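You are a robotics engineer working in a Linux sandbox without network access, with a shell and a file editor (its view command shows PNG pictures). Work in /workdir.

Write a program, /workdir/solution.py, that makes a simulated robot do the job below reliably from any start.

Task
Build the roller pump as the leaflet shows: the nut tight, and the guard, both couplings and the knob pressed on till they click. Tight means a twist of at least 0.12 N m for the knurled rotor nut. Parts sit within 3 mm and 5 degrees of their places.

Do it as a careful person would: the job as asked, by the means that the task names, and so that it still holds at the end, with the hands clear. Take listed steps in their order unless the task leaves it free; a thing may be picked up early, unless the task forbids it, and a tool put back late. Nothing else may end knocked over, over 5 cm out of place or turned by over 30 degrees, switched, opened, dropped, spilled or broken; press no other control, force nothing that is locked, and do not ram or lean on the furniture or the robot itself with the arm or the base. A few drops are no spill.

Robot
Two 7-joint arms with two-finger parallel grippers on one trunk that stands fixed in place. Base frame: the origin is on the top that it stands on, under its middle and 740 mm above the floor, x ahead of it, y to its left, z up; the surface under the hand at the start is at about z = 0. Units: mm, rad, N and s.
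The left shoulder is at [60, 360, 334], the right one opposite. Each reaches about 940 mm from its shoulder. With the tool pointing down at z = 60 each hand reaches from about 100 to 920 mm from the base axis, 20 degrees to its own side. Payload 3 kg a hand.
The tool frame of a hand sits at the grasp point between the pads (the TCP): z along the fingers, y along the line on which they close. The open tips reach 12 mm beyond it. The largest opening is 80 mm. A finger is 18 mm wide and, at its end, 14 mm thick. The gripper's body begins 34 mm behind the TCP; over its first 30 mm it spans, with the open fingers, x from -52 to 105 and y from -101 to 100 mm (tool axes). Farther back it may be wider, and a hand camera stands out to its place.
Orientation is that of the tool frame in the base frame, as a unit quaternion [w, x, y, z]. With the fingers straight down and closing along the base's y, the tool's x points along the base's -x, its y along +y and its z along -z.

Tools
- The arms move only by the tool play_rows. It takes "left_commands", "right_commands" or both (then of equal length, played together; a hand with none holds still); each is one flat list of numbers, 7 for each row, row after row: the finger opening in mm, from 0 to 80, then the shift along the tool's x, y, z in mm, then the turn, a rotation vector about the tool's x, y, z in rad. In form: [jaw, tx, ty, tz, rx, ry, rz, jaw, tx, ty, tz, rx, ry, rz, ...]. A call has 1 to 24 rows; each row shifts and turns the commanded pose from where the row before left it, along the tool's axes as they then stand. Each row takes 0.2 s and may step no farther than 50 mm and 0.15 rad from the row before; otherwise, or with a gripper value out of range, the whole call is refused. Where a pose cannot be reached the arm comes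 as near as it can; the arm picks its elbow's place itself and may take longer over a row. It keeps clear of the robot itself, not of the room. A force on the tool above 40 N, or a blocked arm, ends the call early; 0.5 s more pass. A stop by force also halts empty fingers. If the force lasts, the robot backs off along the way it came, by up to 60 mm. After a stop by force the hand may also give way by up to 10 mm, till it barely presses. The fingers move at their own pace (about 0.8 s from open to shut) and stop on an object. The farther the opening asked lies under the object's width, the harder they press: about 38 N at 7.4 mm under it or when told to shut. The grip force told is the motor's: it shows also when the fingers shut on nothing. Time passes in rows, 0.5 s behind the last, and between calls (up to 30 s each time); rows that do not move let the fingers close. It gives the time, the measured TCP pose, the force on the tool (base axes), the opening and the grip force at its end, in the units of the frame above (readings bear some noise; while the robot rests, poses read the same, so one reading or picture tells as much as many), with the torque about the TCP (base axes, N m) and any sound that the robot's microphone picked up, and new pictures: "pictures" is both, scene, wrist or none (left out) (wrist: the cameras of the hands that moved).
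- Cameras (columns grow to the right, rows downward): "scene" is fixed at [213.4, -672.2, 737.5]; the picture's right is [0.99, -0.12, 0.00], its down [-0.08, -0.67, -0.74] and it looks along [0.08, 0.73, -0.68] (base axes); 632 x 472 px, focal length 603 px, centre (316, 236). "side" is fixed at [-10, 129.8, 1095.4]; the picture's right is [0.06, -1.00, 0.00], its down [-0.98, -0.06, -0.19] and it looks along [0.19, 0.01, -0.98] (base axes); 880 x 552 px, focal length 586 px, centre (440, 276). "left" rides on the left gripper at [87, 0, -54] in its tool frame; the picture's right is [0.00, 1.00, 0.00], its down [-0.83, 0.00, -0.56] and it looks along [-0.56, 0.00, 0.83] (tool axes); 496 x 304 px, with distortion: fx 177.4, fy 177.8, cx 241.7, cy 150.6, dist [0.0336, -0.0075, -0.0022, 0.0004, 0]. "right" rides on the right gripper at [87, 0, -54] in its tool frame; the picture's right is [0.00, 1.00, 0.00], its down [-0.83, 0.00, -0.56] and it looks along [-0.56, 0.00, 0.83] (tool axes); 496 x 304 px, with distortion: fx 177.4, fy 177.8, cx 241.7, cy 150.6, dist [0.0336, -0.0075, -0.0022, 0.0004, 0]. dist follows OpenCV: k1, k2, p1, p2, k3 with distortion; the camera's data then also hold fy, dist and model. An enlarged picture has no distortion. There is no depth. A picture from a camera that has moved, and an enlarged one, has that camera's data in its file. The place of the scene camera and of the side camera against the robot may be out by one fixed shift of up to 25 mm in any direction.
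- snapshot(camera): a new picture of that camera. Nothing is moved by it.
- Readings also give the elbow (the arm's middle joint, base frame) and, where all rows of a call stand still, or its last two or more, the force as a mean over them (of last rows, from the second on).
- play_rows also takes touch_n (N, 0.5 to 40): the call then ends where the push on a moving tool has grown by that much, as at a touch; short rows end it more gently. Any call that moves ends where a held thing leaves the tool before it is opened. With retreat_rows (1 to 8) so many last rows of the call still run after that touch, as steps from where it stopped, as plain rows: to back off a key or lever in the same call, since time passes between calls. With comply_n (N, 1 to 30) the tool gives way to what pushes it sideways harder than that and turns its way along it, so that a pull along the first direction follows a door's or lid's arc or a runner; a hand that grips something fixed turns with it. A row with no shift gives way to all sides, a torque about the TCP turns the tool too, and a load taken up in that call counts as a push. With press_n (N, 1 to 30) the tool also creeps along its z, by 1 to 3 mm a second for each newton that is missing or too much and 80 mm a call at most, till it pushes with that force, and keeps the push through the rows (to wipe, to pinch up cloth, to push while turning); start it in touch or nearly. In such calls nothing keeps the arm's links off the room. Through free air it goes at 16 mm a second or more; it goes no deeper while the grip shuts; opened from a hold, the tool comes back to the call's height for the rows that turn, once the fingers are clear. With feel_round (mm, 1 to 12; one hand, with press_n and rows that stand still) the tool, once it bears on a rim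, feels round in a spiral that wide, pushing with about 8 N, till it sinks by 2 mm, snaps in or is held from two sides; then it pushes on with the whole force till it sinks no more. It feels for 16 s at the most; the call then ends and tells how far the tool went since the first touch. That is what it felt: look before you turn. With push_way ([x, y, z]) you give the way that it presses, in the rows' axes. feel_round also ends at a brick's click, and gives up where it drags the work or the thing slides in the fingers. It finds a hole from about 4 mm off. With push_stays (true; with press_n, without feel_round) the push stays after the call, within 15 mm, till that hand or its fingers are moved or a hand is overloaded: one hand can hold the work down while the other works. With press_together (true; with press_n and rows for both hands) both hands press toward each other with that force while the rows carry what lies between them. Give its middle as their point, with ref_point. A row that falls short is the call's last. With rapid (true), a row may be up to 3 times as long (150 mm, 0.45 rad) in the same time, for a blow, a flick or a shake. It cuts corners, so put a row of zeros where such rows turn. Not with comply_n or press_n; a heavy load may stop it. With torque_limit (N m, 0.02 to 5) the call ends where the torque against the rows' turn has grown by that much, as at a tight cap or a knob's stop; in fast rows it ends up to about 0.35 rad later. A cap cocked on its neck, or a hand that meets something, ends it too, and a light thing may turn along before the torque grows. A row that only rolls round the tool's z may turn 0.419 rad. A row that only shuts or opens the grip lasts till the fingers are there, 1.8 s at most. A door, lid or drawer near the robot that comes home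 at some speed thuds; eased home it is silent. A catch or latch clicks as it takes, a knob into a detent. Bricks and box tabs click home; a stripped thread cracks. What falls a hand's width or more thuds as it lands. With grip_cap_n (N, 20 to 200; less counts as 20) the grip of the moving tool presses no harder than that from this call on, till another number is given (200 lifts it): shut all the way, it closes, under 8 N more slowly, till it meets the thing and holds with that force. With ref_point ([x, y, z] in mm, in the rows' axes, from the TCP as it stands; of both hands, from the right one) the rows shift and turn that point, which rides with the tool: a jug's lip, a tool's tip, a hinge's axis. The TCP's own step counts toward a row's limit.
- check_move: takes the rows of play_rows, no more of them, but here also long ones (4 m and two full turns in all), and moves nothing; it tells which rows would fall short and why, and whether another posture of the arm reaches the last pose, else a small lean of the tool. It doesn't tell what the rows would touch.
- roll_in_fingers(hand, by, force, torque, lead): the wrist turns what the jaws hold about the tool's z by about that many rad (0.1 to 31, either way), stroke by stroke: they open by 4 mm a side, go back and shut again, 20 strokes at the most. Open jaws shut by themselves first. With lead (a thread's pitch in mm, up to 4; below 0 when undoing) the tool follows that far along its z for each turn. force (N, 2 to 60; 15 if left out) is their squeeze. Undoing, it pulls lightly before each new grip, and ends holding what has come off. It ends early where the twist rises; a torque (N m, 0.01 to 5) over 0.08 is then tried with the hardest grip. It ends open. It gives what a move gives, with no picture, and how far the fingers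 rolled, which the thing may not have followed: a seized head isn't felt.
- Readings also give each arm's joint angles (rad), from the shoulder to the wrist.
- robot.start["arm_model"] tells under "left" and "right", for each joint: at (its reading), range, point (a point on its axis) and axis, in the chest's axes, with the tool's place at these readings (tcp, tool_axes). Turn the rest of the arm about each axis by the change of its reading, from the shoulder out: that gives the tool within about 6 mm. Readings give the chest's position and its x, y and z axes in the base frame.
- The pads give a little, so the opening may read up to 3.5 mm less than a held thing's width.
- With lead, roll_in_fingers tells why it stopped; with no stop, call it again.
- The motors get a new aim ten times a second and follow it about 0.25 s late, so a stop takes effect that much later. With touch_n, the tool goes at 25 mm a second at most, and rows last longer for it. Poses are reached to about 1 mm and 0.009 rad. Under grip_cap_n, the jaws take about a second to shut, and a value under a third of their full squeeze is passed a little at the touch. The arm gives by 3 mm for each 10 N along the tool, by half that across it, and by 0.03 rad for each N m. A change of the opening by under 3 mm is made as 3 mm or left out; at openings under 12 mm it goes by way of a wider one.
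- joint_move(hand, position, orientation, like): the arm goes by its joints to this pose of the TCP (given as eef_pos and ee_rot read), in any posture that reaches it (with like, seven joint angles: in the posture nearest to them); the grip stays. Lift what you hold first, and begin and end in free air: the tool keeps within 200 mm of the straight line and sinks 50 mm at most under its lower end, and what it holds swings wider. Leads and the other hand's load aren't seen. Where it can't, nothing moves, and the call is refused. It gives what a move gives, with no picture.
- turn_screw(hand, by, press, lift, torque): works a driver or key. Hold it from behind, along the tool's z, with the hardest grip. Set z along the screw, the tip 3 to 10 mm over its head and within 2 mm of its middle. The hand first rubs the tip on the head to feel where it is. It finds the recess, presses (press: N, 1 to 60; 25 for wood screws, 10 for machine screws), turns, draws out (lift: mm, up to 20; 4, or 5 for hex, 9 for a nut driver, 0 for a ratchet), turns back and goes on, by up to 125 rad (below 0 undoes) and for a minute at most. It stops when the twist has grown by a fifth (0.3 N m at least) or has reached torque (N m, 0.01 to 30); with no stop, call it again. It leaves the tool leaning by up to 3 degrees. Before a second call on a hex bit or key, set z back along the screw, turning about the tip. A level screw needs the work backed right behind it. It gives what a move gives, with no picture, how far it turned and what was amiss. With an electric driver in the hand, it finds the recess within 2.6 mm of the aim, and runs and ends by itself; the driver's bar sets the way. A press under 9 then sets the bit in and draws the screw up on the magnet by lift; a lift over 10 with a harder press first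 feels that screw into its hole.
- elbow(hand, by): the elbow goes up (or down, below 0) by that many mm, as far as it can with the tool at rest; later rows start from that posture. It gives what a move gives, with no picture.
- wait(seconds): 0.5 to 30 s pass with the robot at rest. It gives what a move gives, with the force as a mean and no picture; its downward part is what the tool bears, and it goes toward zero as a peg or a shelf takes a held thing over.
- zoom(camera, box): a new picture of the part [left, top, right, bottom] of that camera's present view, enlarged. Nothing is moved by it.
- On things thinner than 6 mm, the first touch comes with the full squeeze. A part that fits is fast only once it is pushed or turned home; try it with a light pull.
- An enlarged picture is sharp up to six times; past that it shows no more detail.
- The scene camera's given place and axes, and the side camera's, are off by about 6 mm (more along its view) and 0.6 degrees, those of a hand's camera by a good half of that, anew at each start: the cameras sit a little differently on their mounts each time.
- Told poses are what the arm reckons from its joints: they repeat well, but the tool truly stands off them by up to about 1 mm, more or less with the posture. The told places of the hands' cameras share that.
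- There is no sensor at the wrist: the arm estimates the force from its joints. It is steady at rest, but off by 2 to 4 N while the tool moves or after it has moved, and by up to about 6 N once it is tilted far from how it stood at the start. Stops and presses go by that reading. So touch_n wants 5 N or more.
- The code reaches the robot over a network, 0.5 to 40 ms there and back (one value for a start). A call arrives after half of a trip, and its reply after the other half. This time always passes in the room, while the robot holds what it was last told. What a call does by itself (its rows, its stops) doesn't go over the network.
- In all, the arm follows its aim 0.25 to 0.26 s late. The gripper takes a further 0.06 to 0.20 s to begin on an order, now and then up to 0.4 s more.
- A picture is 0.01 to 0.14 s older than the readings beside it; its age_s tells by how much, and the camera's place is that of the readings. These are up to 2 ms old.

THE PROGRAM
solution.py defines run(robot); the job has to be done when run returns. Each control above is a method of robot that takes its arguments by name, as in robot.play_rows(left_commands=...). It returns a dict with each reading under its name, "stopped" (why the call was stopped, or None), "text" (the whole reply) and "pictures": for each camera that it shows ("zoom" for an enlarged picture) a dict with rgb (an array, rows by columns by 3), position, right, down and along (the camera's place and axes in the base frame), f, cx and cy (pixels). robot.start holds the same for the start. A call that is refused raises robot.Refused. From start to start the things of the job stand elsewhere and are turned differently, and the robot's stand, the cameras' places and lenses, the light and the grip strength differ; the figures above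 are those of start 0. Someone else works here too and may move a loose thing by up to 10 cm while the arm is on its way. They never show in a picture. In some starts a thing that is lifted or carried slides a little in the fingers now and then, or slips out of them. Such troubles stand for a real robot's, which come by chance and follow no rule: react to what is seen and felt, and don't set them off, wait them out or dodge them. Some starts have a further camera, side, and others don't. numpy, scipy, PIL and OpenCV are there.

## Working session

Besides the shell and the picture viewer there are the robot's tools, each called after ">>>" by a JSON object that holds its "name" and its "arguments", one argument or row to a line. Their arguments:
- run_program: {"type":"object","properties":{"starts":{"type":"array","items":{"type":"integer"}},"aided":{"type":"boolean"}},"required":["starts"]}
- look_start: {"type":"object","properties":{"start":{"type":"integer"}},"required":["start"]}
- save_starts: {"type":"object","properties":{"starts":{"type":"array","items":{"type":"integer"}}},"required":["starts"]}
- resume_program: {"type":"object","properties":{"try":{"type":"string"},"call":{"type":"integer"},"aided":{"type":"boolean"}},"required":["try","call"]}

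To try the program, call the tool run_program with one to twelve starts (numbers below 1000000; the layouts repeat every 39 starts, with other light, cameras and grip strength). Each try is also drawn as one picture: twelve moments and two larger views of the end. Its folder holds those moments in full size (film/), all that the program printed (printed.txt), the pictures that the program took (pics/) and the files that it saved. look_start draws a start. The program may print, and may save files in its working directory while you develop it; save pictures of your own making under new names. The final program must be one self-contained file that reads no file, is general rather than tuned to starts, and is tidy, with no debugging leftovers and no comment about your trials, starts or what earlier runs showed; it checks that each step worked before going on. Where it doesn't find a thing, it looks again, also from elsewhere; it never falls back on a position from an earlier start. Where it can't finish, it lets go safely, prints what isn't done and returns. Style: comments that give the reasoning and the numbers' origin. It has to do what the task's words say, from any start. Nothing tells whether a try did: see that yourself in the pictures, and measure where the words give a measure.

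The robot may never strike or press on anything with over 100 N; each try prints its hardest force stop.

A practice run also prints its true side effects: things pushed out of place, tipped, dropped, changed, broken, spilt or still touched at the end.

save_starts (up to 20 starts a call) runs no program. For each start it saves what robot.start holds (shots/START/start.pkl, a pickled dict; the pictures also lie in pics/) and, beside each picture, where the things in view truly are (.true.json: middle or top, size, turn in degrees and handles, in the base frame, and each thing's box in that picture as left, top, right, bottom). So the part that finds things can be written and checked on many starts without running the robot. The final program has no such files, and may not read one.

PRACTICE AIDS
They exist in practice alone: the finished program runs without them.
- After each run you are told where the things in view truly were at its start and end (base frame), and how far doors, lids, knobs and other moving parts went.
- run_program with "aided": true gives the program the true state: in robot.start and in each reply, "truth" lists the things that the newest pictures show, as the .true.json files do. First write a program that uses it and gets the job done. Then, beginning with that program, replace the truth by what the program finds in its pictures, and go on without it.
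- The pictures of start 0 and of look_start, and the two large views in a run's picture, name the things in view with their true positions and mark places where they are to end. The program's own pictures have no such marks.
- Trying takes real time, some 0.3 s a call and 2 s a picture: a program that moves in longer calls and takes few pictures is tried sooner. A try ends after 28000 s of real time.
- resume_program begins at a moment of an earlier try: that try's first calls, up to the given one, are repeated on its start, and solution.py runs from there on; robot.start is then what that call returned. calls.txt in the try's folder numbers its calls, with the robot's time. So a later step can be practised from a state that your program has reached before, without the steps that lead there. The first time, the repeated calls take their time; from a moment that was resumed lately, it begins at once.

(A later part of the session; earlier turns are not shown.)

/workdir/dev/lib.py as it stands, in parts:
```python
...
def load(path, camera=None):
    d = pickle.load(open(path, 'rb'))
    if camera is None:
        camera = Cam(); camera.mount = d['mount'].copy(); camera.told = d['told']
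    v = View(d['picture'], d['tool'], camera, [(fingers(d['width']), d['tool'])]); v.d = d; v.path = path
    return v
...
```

```bash
cd /workdir && cat src/20_shapes.py src/40_views.py; cat dev/dump.py dev/resume.py dev/build.py dev/sub.py
```

```text
# ---------------------------------------------------------------------------------------------
# Shapes: every solid is a profile swept round a point (a turned part) or round a rectangle
# ---------------------------------------------------------------------------------------------

SKIN = 0.7  # how far under its surface the points lie that stand for a solid


class Solid:
    """A profile of (distance from the core, height) corners, swept round the core rectangle.

    The profile runs anticlockwise: out along the bottom, up the outside, in along the top and,
    if it is hollow, down the bore. `lines` are the corners that show as a line even where
    they are not on the outline. A solid that isn't `drawn` only hides what is behind it.
    """

    def __init__(self, profile, at=(0, 0), core=(0, 0), lines=(), drawn=True, opaque=True):
        self.profile = np.array(profile, float)
        self.at, self.core = np.array(at, float), np.array(core, float)
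        self.lines, self.drawn, self.opaque = lines, drawn, opaque
        step = np.roll(self.profile, -1, 0) - self.profile
        self.normals = np.stack([step[:, 1], -step[:, 0]], 1) / norm(step)[:, None]
        self.bore, self.radius = self.profile[:, 0].min() or -np.inf, self.profile[:, 0].max()
        self.low, self.high = self.profile[:, 1].min(), self.profile[:, 1].max()
        # The section as a 0.1 mm grid, worn down by 0.2 mm so that no edge hides itself.
        cells = np.round((self.profile - [0, self.low]) * 10 + 4).astype(np.int32)
        cells[cells[:, 0] == 4, 0] = 0
        self.section = np.zeros(cells.max(0)[::-1] + 5, np.uint8)
        cv2.fillPoly(self.section, [cells], 1)
        self.section = cv2.erode(self.section, np.ones((5, 5), np.uint8)).astype(bool)

    def outward(self, points):
        """Level distance of points from the core."""
        return norm(np.maximum(np.abs(points[..., :2] - self.at) - self.core, 0))

    def distance(self, points):
        """Distance of points from the solid, taken as a plain tube; 0 or less inside."""
        outward = self.outward(points)
        beside = np.maximum(outward - self.radius, self.bore - outward)
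        over = np.maximum(points[..., 2] - self.high, self.low - points[..., 2])
        outside = np.hypot(np.maximum(beside, 0), np.maximum(over, 0))
        return outside + np.minimum(np.maximum(beside, over), 0)

    def hides(self, points, eye):
        """Which of the points lie behind this solid, seen from the eye."""
        ray = eye - points
        ray[np.abs(ray) < 1e-9] = 1e-9
        low = np.append(self.at - self.core - self.radius, self.low)
        high = np.append(self.at + self.core + self.radius, self.high)
        first, second = (low - points) / ray, (high - points) / ray
        enter = np.maximum(np.minimum(first, second).max(1), 0)
        leave = np.minimum(np.maximum(first, second).min(1), 1)
        hidden = enter < leave
        if hidden.any():
            along = np.linspace(enter[hidden], leave[hidden], 40).T[..., None]
            probes = points[hidden, None] + along * ray[hidden, None]
            rows = np.clip((probes[..., 2] - self.low) * 10 + 4.5, 0, len(self.section) - 1)
            columns = np.minimum(self.outward(probes) * 10 + 4.5, self.section.shape[1] - 1)
            hidden[hidden] = self.section[rows.astype(int), columns.astype(int)].any(1)
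        return hidden

    def rim(self, distance, spacing):
        """Points and outward directions round the core, at that distance from it."""
        count = max(2 if self.core.any() else 3, int(distance * np.pi / 2 / spacing + 0.5))
        angle = (np.arange(4 * count) + 0.5) * np.pi / 2 / count
        out = [np.stack([np.cos(angle), np.sin(angle)], 1)]
        feet = [np.sign(out[0]) * self.core]
        for axis in (0, 1):
            count = int(2 * self.core[axis] / spacing)
            for side in (-1, 1):
                foot, way = np.zeros((count, 2)), np.zeros((count, 2))
                foot[:, axis] = ((np.arange(count) + 0.5) * 2 / max(count, 1) - 1) * self.core[axis]
                foot[:, 1 - axis], way[:, 1 - axis] = side * self.core[1 - axis], side
                feet.append(foot)
                out.append(way)
        out = np.vstack(out)
        return self.at + np.vstack(feet) + distance * out, out

    def filling(self):
        """Points just under the solid's outside, which show how far its patch should reach."""
        spacing = max(3.0, (self.radius + self.core.max()) / 8)
        level = self.rim(self.radius - SKIN, spacing)[0]
        heights = np.linspace(self.low + SKIN, self.high - SKIN, 3)
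        return np.vstack([np.column_stack([level, np.full(len(level), z)]) for z in heights])

    def edges(self, eye, spacing):
        """Points and tangents of the lines that the eye would see, if nothing were in the way."""
        def facing(points, out, normal):
            ray = eye - points
            return normal[0] * (ray[:, :2] * out).sum(1) + normal[1] * ray[:, 2] > 0

        found = []
        angle = (np.arange(120) + 0.5) * np.pi / 60
        around = np.stack([np.cos(angle), np.sin(angle)], 1)
        feet = self.at + np.sign(around) * self.core
        for i, (distance, height) in enumerate(self.profile):
            before, after = self.normals[i - 1], self.normals[i]
            if distance > 0:
                level, out = self.rim(distance, spacing)
                points = np.column_stack([level, np.full(len(level), height)])
                one, other = facing(points, out, before), facing(points, out, after)
                convex = before[0] * after[1] - before[1] * after[0] > 0
                keep = one | other if i in self.lines else (one != other) & convex
                tangents = np.column_stack([-out[:, 1], out[:, 0], np.zeros(len(out))])
                found.append((points[keep], tangents[keep], i, out[keep]))  #DEV found.append((points[keep], tangents[keep]))
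            end = self.profile[(i + 1) % len(self.profile)]
            count = int((end[1] - height) / spacing)
            if after[0] > 0 and count > 0:
                starts = np.column_stack([feet + distance * around, np.full(120, height)])
                ends = np.column_stack([feet + end[0] * around, np.full(120, end[1])])
                seen = facing(starts, around, after)
                for k in np.flatnonzero(seen != np.roll(seen, 1)):
                    way = ends[k] - starts[k]
                    points = starts[k] + np.outer((np.arange(count) + 0.5) / count, way)
                    found.append((points, np.tile(way / norm(way), (count, 1)), i + 0.5, np.tile(around[k], (count, 1))))  #DEV found.append((points, np.tile(way / norm(way), (count, 1))))
        return found


def post(radius, low, high, bevel=0.0, **options):
    """A solid cylinder, or with `core` a box, with a bevel round its top."""
    top = [(radius, high - bevel), (radius - bevel, high)] if bevel else [(radius, high)]
    return Solid([(0, low), (radius, low), *top, (0, high)], **options)


def block(half_x, half_y, low, high, corner=0.5, **options):
    return post(corner, low, high, core=(half_x - corner, half_y - corner), **options)


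def tube(inner, outer, low, high, **options):
    return Solid([(inner, low), (outer, low), (outer, high), (inner, high)], **options)


def mark(radius, height, **options):
    """A line on a level face: the rim of a hole or of a patch of colour."""
    profile = [(0, height - 0.2), (radius - 0.2, height - 0.2), (radius, height), (0, height)]
    return Solid(profile, lines=(2,), opaque=False, **options)


def hidden_by(scene, points, eye):
    """Which of the points (base frame) a scene, a list of (solids, pose), hides from the eye."""
    hidden = np.zeros(len(points), bool)
    for solids, place in scene:
        back = inverse(place)
        local, local_eye = apply(back, points), apply(back, eye)
        for solid in solids:
            if solid.opaque:
                hidden |= solid.hides(local, local_eye)
    return hidden




def gap(scene, points):
    """Distance of each point (base frame) from the nearest solid of a scene."""
    nearest = np.full(points.shape[:-1], np.inf)
    for solids, place in scene:
        local = apply(inverse(place), points)
        for solid in solids:
            nearest = np.minimum(nearest, solid.distance(local))
    return nearest
# ---------------------------------------------------------------------------------------------
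# Pictures, and fitting a shape's edges to them
# ---------------------------------------------------------------------------------------------

class View:
    """An enlarged (so undistorted) picture of a hand camera, with the tool's pose at the time."""

    def __init__(self, picture, tool, camera, scene=()):
        self.rgb, self.tool, self.camera, self.scene = picture["rgb"], tool, camera, list(scene)
        self.focal = picture["f"]
        self.centre = np.array([picture["cx"], picture["cy"]]) - 0.5  # to pixel indices
        self.size = np.array(self.rgb.shape[1::-1])
        lab = cv2.cvtColor(self.rgb.astype(np.float32) / 255, cv2.COLOR_RGB2Lab)
        # Colour counts for more than brightness, since shadows change only the latter.
        self.lab = cv2.GaussianBlur(lab * np.float32([1, 1.5, 1.5]), (0, 0), 0.8)

    @property
    def pose(self):
        return self.tool @ self.camera.mount

    @property
    def eye(self):
        return self.pose[:3, 3]

    def depth(self, points):
        return apply(inverse(self.pose), points)[..., 2]

    def project(self, points):
        local = apply(inverse(self.pose), points)
        return local[..., :2] / np.maximum(local[..., 2:], 1) * self.focal + self.centre

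    def on_level(self, pixels, height):
        """Where the rays of these pixels meet the level plane at that height."""
        slopes = (np.asarray(pixels, float) - self.centre) / self.focal
        rays = np.concatenate([slopes, np.ones_like(slopes[..., :1])], -1) @ self.pose[:3, :3].T
        return self.eye + rays * (height - self.eye[2]) / np.minimum(rays[..., 2:], -1e-3)

    def holds(self, pixels, margin=3):
        return ((pixels > margin) & (pixels < self.size - 1 - margin)).all(-1)

    def sample(self, image, pixels):
        pixels = pixels.astype(np.float32)
        return cv2.remap(image, pixels[..., 0], pixels[..., 1], cv2.INTER_LINEAR,
                         borderMode=cv2.BORDER_REPLICATE)

    def edges(self, solids, place, scene=()):
        """Points (base frame) on the shape's visible lines, and their normals in the picture."""
        eye = apply(inverse(place), self.eye)
        spacing = 5 * max(self.depth(place[:3, 3]), 60) / self.focal  # a point every 5 pixels
        lines = [line for solid in solids if solid.drawn for line in solid.edges(eye, spacing)]
        points = apply(place, np.vstack([line[0] for line in lines]))
        tangents = np.vstack([line[1] for line in lines]) @ place[:3, :3].T
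        keep = self.holds(self.project(points))
        keep[keep] = ~hidden_by([(solids, place), *scene, *self.scene], points[keep], self.eye)
        points, tangents = points[keep], tangents[keep]
        along = self.project(points + 0.1 * tangents) - self.project(points)
        along /= norm(along)[:, None] + 1e-9
        return points, np.column_stack([-along[:, 1], along[:, 0]])

    def nearest_edges(self, points, normals, reach):
        """How far along each normal the best edge within reach (pixels) lies, and its contrast."""
        offsets = np.arange(-reach - 1, reach + 1.01, 0.5)
        line = self.project(points)[:, None] + offsets[:, None] * normals[:, None]
        aside = 1.5 * normals[:, None, ::-1] * [1, -1]
        colours = sum(self.sample(self.lab, line + k * aside) for k in (-1, 0, 1)) / 3
        contrast = norm(colours[:, 2:] - colours[:, :-2])
        left, middle, right = contrast[:, :-2], contrast[:, 1:-1], contrast[:, 2:]
        offsets = offsets[2:-2]
        merit = np.sqrt(middle) * np.exp(-0.8 * (offsets / reach) ** 2)
        merit[(middle < left) | (middle <= right)] = 0
        best = np.arange(len(points)), merit.argmax(1)
        bend = np.minimum(left[best] - 2 * middle[best] + right[best], -1e-6)
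        fine = np.clip(0.25 * (left[best] - right[best]) / bend, -0.5, 0.5)
        return offsets[best[1]] + fine, np.where(merit[best] > 0, middle[best], 0)


def support(solids, place, views, scene=()):
    """The share of the shape's visible lines that have an edge in the pictures, 0 to 1."""
    hits = []
    for view in views:
        points, normals = view.edges(solids, place, scene)
        if len(points):
            offsets, contrast = view.nearest_edges(points, normals, 3)
            found = (view.project(points) + offsets[:, None] * normals)[None]
            along = normals[:, ::-1] * [0.5, -0.5]
            crossing = norm(view.sample(view.lab, found + along) - view.sample(view.lab, found - along))
            # Grain and wood give contrasts up to about 1. A true edge lies within 1.5 pixels,
            # and the colour changes across it rather than along it.
            hits.append(np.clip(contrast - 0.8 - 1.5 * crossing[0], 0, 1)
                        * np.clip(2 - np.abs(offsets), 0, 1))
    return float(np.concatenate(hits).mean()) if sum(map(len, hits)) > 12 else 0.0


def best_of(solids, place, changes, view, blur, scene=()):
    """The pose after that one of the changes (base frame) which lays most lines on edges.

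    An edge counts if it lies within `blur` (mm) of the line.
    """
    points, normals = view.edges(solids, place, scene)
    if len(points) < 5:
        return place
    pixels = view.project(apply_each(changes, points))
    across = normals * max(0.75, blur * view.focal / view.depth(place[:3, 3]))
    contrast = norm(view.sample(view.lab, pixels + across) - view.sample(view.lab, pixels - across))
    return changes[np.sqrt(np.minimum(contrast, 15)).mean(1).argmax()] @ place


def slide(solids, place, view, reach, scene=()):
    """The pose, shifted level by up to `reach`, that suits the picture best."""
    for span in (reach, reach / 4):
        shifts = [shift(*way) for way in grid([-span] * 2, [span] * 2, span / 8, 0).reshape(-1, 3)]
        place = best_of(solids, place, shifts, view, span / 12, scene)
    return place


def fit(solids, place, views, freedom, reach, scene=(), about=None, mount_freedom=(0,) * 6):
    """Move a shape till its lines lie on the pictures' edges; returns its pose.

    `freedom` is how far (mm, rad) it may be off along and about its own axes, or those of the
    pose `about`; `reach` (mm) is how far edges are looked for at first. With `mount_freedom`,
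    the mount of the views' camera is adjusted too.
    """
    frame = place if about is None else about
    within = inverse(frame) @ place
    spread = np.array([*freedom, *mount_freedom], float)
    free = spread > 0
    total = np.zeros(12)
    for share in (1, 0.8, 0.6, 0.4, 0.25, 0.15, 0, 0):
        rows, misses, weights, scales = [], [], [], []
        for view in views:
            points, normals = view.edges(solids, place, scene)
            if len(points) < 5:
                continue
            seen = apply(inverse(view.pose), points)
            pixels = max(2.5, share * reach * view.focal / seen[:, 2].mean())
            offsets, contrast = view.nearest_edges(points, normals, pixels)
            # How each point moves along its normal as it moves in the camera's frame.
            slope = np.column_stack([normals, -(normals * seen[:, :2]).sum(1) / seen[:, 2]])
            slope *= view.focal / seen[:, 2:]
            own = slope @ view.pose[:3, :3].T @ frame[:3, :3]
            rows.append(np.hstack([own, np.cross(apply(inverse(frame), points), own),
                                   -slope, -np.cross(seen, slope)]))
            misses.append(offsets)
            weights.append(np.clip(contrast / 3, 0, 1) ** 2)
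            scales.append(np.full(len(points), pixels))
        if not rows:
            break
        rows = np.vstack(rows)[:, free]
        misses, weights, scales = map(np.concatenate, (misses, weights, scales))
        step = np.zeros(12)
        # Neighbouring points share their errors, so each counts a tenth against the prior.
        for tolerance in (0.8, 0.5, 0.35, 0.3, 0.3):
            left = (misses - rows @ step[free]) / (tolerance * scales)
            weighted = rows.T * (0.1 * weights / (1 + left ** 2) ** 2)
            step[free] = np.linalg.solve(weighted @ rows + np.diag(spread[free] ** -2),
                                         weighted @ misses - total[free] / spread[free] ** 2)
        total += step
        frame = moved(frame, step[:6])
        place = frame @ within
        views[0].camera.mount = moved(views[0].camera.mount, step[6:])
    return place


import pickle, time, os
np.set_printoptions(precision=2, suppress=True, linewidth=200)
_DUMPS = [0]; TAG = ['']; _T0 = time.time(); STATE = {}
def DUMP(arm, view, picture, **extra):
    _DUMPS[0] += 1
    pickle.dump(dict(picture=picture, tool=view.tool, mount=arm.camera.mount, told=arm.camera.told, side=arm.side, width=arm.width, tag=TAG[0], joints=arm.joints, **STATE, **extra), open(f'v{_DUMPS[0]:03d}.pkl', 'wb'))
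    view.number = _DUMPS[0]
def note(*args):
    args = [f'{a:.2f}' if isinstance(a, float) else a for a in args]
    with open('log.txt', 'a') as f: print(f'[{time.time() - _T0:.0f}s v{_DUMPS[0]}]', *args, file=f)
def SHORT(text):
    return ' | '.join(l.strip() for l in text.split('\n') if l.strip() and not l.startswith(('left_', 'right_', 'chest', 'clock')))[:420]
import re as _re
def SHORT(text):
    text = _re.sub(r"(left|right) joints allow a turn[^\n]*", '', text)
    text = _re.sub(r"stops so far[^\n]*", '', text)
    text = _re.sub(r"; the commanded pose [^\n]*", '', text).replace('the force on the tool changed by as much as was asked', 'touch').replace('stopped in row', 'stop')
    return ' | '.join(l.strip() for l in text.split('\n') if l.strip() and not l.startswith(('left_', 'right_', 'chest', 'clock')))[:300]
class Proxy:
    def __init__(self, robot):
        self._robot, self.calls, self.start, self.Refused = robot, 0, robot.start, robot.Refused
    def __getattr__(self, name):
        def call(**kw):
            self.calls += 1
            reply = getattr(self._robot, name)(**kw)
            text = SHORT(reply['text'])
            if name not in ('zoom', 'check_move', 'snapshot') and text:
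                side = kw.get('hand') or ('left' if 'left_commands' in kw else 'right')
                note(f'    #{self.calls}', name, reply.get(side + '_eef_pos'), text)
            if name not in ('zoom', 'check_move', 'snapshot'):
                side = kw.get('hand') or ('left' if 'left_commands' in kw else 'right')
                rows = np.reshape(kw.get(side + '_commands', [0] * 7), (-1, 7))
                with open('trace.txt', 'a') as f: print(self.calls, name[:4], side[0], len(rows), rows[:, 1:4].sum(0), reply[side + '_eef_pos'], 'F', reply.get(side + '_mean force', reply[side + '_force']), 'w', reply[side + '_gripper_width'], rows[-1, 0].round(1), 'q', np.round(reply[side + '_joint angles'], 2), text[:90], file=f)
            if name == 'check_move' and STATE.get('why') and 'fall short' in text: note('    check', text)
            return reply
        return call
def CHECKPOINT(job, k):
    things = lambda ts: [(t.kind.name, t.place, t.score) for t in ts]
    state = dict(calls=job.robot.calls, k=k, fixed=[p for _, p in job.fixed[1:]], base=[job.base[a] for a in job.arms], loose=things(job.loose), built=things(job.built), bare=job.bare, busy=job.busy and job.busy.side,
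                 arms=[dict(mount=a.camera.mount, told=a.camera.told, aim=a.aim, jaw=a.jaw) for a in job.arms], start=job.robot.start and {
                     **{n: v for n, v in job.robot.start.items() if n != 'pictures'}, 'pictures': {s: {**job.robot.start['pictures'][s], 'rgb': np.zeros((304, 496, 0))} for s in ('left', 'right')}})
    pickle.dump(state, open(f'state{k:02d}.pkl', 'wb'))
def RESTORE(robot, blob):
    import base64
    state = pickle.loads(base64.b64decode(blob)); proxy = Proxy(robot); proxy.start = state['start']; proxy.calls = state['calls']
    job = Job(proxy); kinds = {k.name: k for k in [base, *PARTS]}
    reply = proxy.wait(seconds=0.5)
    job.fixed = [wall(state['fixed'])] + [(LEAFLET, p) for p in state['fixed']]
    job.loose, job.built = ([Thing(kinds[n], p, s) for n, p, s in state[key]] for key in ('loose', 'built'))
    for arm, b, a in zip(job.arms, state['base'], state['arms']):
        job.base[arm] = b; arm.note(reply); arm.camera.mount, arm.camera.told, arm.aim, arm.jaw = a['mount'], a['told'], a['aim'], a['jaw']
    job.bare = state.get('bare'); job.busy = next((a for a in job.arms if a.side == state.get('busy')), None)
    return job, state['k']
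"""resume.py RUN STEP [extra run file]: build solution.py to go on from that step; prints the call number."""
import sys, pickle, base64, subprocess
run, k = sys.argv[1], int(sys.argv[2])
blob = open(f'/workdir/runs/{run}/state{k:02d}.pkl', 'rb').read()
open('/tmp/_resume.py', 'w').write(f'BLOB = {base64.b64encode(blob)!r}\n' + '''
def run(robot):
    job, k = RESTORE(robot, BLOB)
    try:
        for j in range(k, len(STEPS)):
            CHECKPOINT(job, j)
            job.carry_out(STEPS[j])
    except Unfinished as reason:
        print(reason)
    job.use(None)
    for arm in job.arms: arm.swing(looking_down(arm, LOOKOUTS[0]))
''')
subprocess.run(['python3', '/workdir/dev/build.py', 'dev', '/tmp/_resume.py', *sys.argv[3:]])
print('try', run, 'call', pickle.loads(blob)['calls'])
"""build.py final | build.py dev [extra files...] -> solution.py"""
import sys, glob, re
mode=sys.argv[1]; out=''
for f in sorted(glob.glob('/workdir/src/*.py')):
    for line in open(f):
        if '#DEV' in line:
            code,repl=line.split('#DEV',1); ind=re.match(r' *',code).group()
            if mode=='final' or repl.strip():
                if repl.strip(): out+=ind+repl.strip()+'\n'
                continue
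        out+=line
if mode!='final':
    for f in ['/workdir/dev/dump.py']+sys.argv[2:]: out+='\n'+open(f).read()
open('/workdir/solution.py','w').write(out.rstrip('\n')+'\n')
import symtable, builtins, ast
top=symtable.symtable(out,'solution.py','exec'); known={s.get_name() for s in top.get_symbols() if s.is_assigned() or s.is_imported() or s.is_namespace()}|set(dir(builtins))
used=set()
def walk(t):
    for s in t.get_symbols():
        if s.is_referenced() and (t is top or s.is_global()):
            used.add(s.get_name())
            if s.get_name() not in known: print('UNDEFINED',s.get_name(),'in',t.get_name())
    for c in t.get_children(): walk(c)
walk(top)
tree=ast.parse(out); attrs={n.attr for n in ast.walk(tree) if isinstance(n,ast.Attribute) and isinstance(n.ctx,ast.Load)}
defs={n.name for n in ast.walk(tree) if isinstance(n,ast.FunctionDef)}|{n.attr for n in ast.walk(tree) if isinstance(n,ast.Attribute) and isinstance(n.ctx,ast.Store)}|{n.target.id for n in ast.walk(tree) if isinstance(n,ast.AnnAssign)}
for n in ast.walk(tree):
    if isinstance(n,ast.Attribute) and isinstance(n.value,ast.Name) and n.value.id in('self','arm','bench','view','kind','thing') and n.attr not in defs: print('NO ATTRIBUTE',n.value.id,n.attr,n.lineno)
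if mode=='final':
    print('unused:',sorted((known-set(dir(builtins))-used-{'run'})|{d for d in defs if d not in attrs and d not in used and not d.startswith('__') and d!='run'}))
    print('long lines:',[i+1 for i,l in enumerate(out.split('\n')) if len(l)>100], 'lines',out.count('\n'))
def sub(p,a,b):
    p='/workdir/src/'+p if '/' not in p else p
    s=open(p).read(); assert s.count(a)==1,(p,a,s.count(a)); open(p,'w').write(s.replace(a,b))
def cut(p,a,b,new):
    p='/workdir/src/'+p if '/' not in p else p
    s=open(p).read(); i=s.index(a); j=s.index(b,i) if b else len(s); open(p,'w').write(s[:i]+new+s[j:])
```

```bash
cd /workdir && python3 - <<'E'
import pickle, numpy as np
s=pickle.load(open('shots/0/start.pkl','rb'))
print(s.keys())
for side in ('left','right'):
    m=s['arm_model'][side]
    for k,v in m.items(): print(side,k,np.round(v,3).tolist() if not isinstance(v,str) else v)
E
grep -h "^[0-9]* join" runs/035_start20/trace.txt | head -12; ls runs | tail -20
```

```text
dict_keys(['stopped', 'text', 'clock', 'left_eef_pos', 'left_ee_rot', 'left_force', 'left_moment', 'left_gripper_width', 'left_finger_force', 'left_joint angles', 'left_elbow', 'right_eef_pos', 'right_ee_rot', 'right_force', 'right_moment', 'right_gripper_width', 'right_finger_force', 'right_joint angles', 'right_elbow', 'chest position', 'chest axes', 'pictures', 'arm_model'])
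left at [-0.098, -0.59, -0.02, 2.528, -0.016, 1.204, -0.112]
left range [[-2.862, 2.862], [-1.728, 1.728], [-2.862, 2.862], [0.105, 3.037], [-2.862, 2.862], [-0.576, 3.124], [-3.648, 2.077]]
left point [[60.0, 360.0, 0.0], [60.0, 360.0, 0.0], [-114.9, 342.9, 262.7], [-46.8, 351.2, 308.5], [338.7, 394.8, 247.3], [338.7, 394.8, 247.3], [426.0, 404.8, 140.2]]
left axis [[0.0, 0.0, -1.0], [-0.098, 0.995, 0.0], [0.554, 0.054, -0.831], [-0.114, 0.993, -0.011], [-0.927, -0.103, 0.36], [-0.109, 0.994, 0.004], [0.002, -0.003, 1.0]]
033_start46
033_start5
033_start50
033_start8
034_start37
034_start8
035_start15
035_start19
035_start2
035_start20
035_start30
035_start38
035_start4
035_start46
035_start5
035_start50
036_start30
037_start19
038_start19
039_start8Traceback (most recent call last):
  File "<stdin>", line 6, in <module>
    return _wrapfunc(a, 'round', decimals=decimals, out=out)
    return _wrapit(obj, method, *args, **kwds)
    result = getattr(arr, method)(*args, **kwds)
numpy._core._exceptions._UFuncOutputCastingError: Cannot cast ufunc 'multiply' output from dtype('float64') to dtype('bool') with casting rule 'same_kind'
grep: runs/035_start20/trace.txt: No such file or directory
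```

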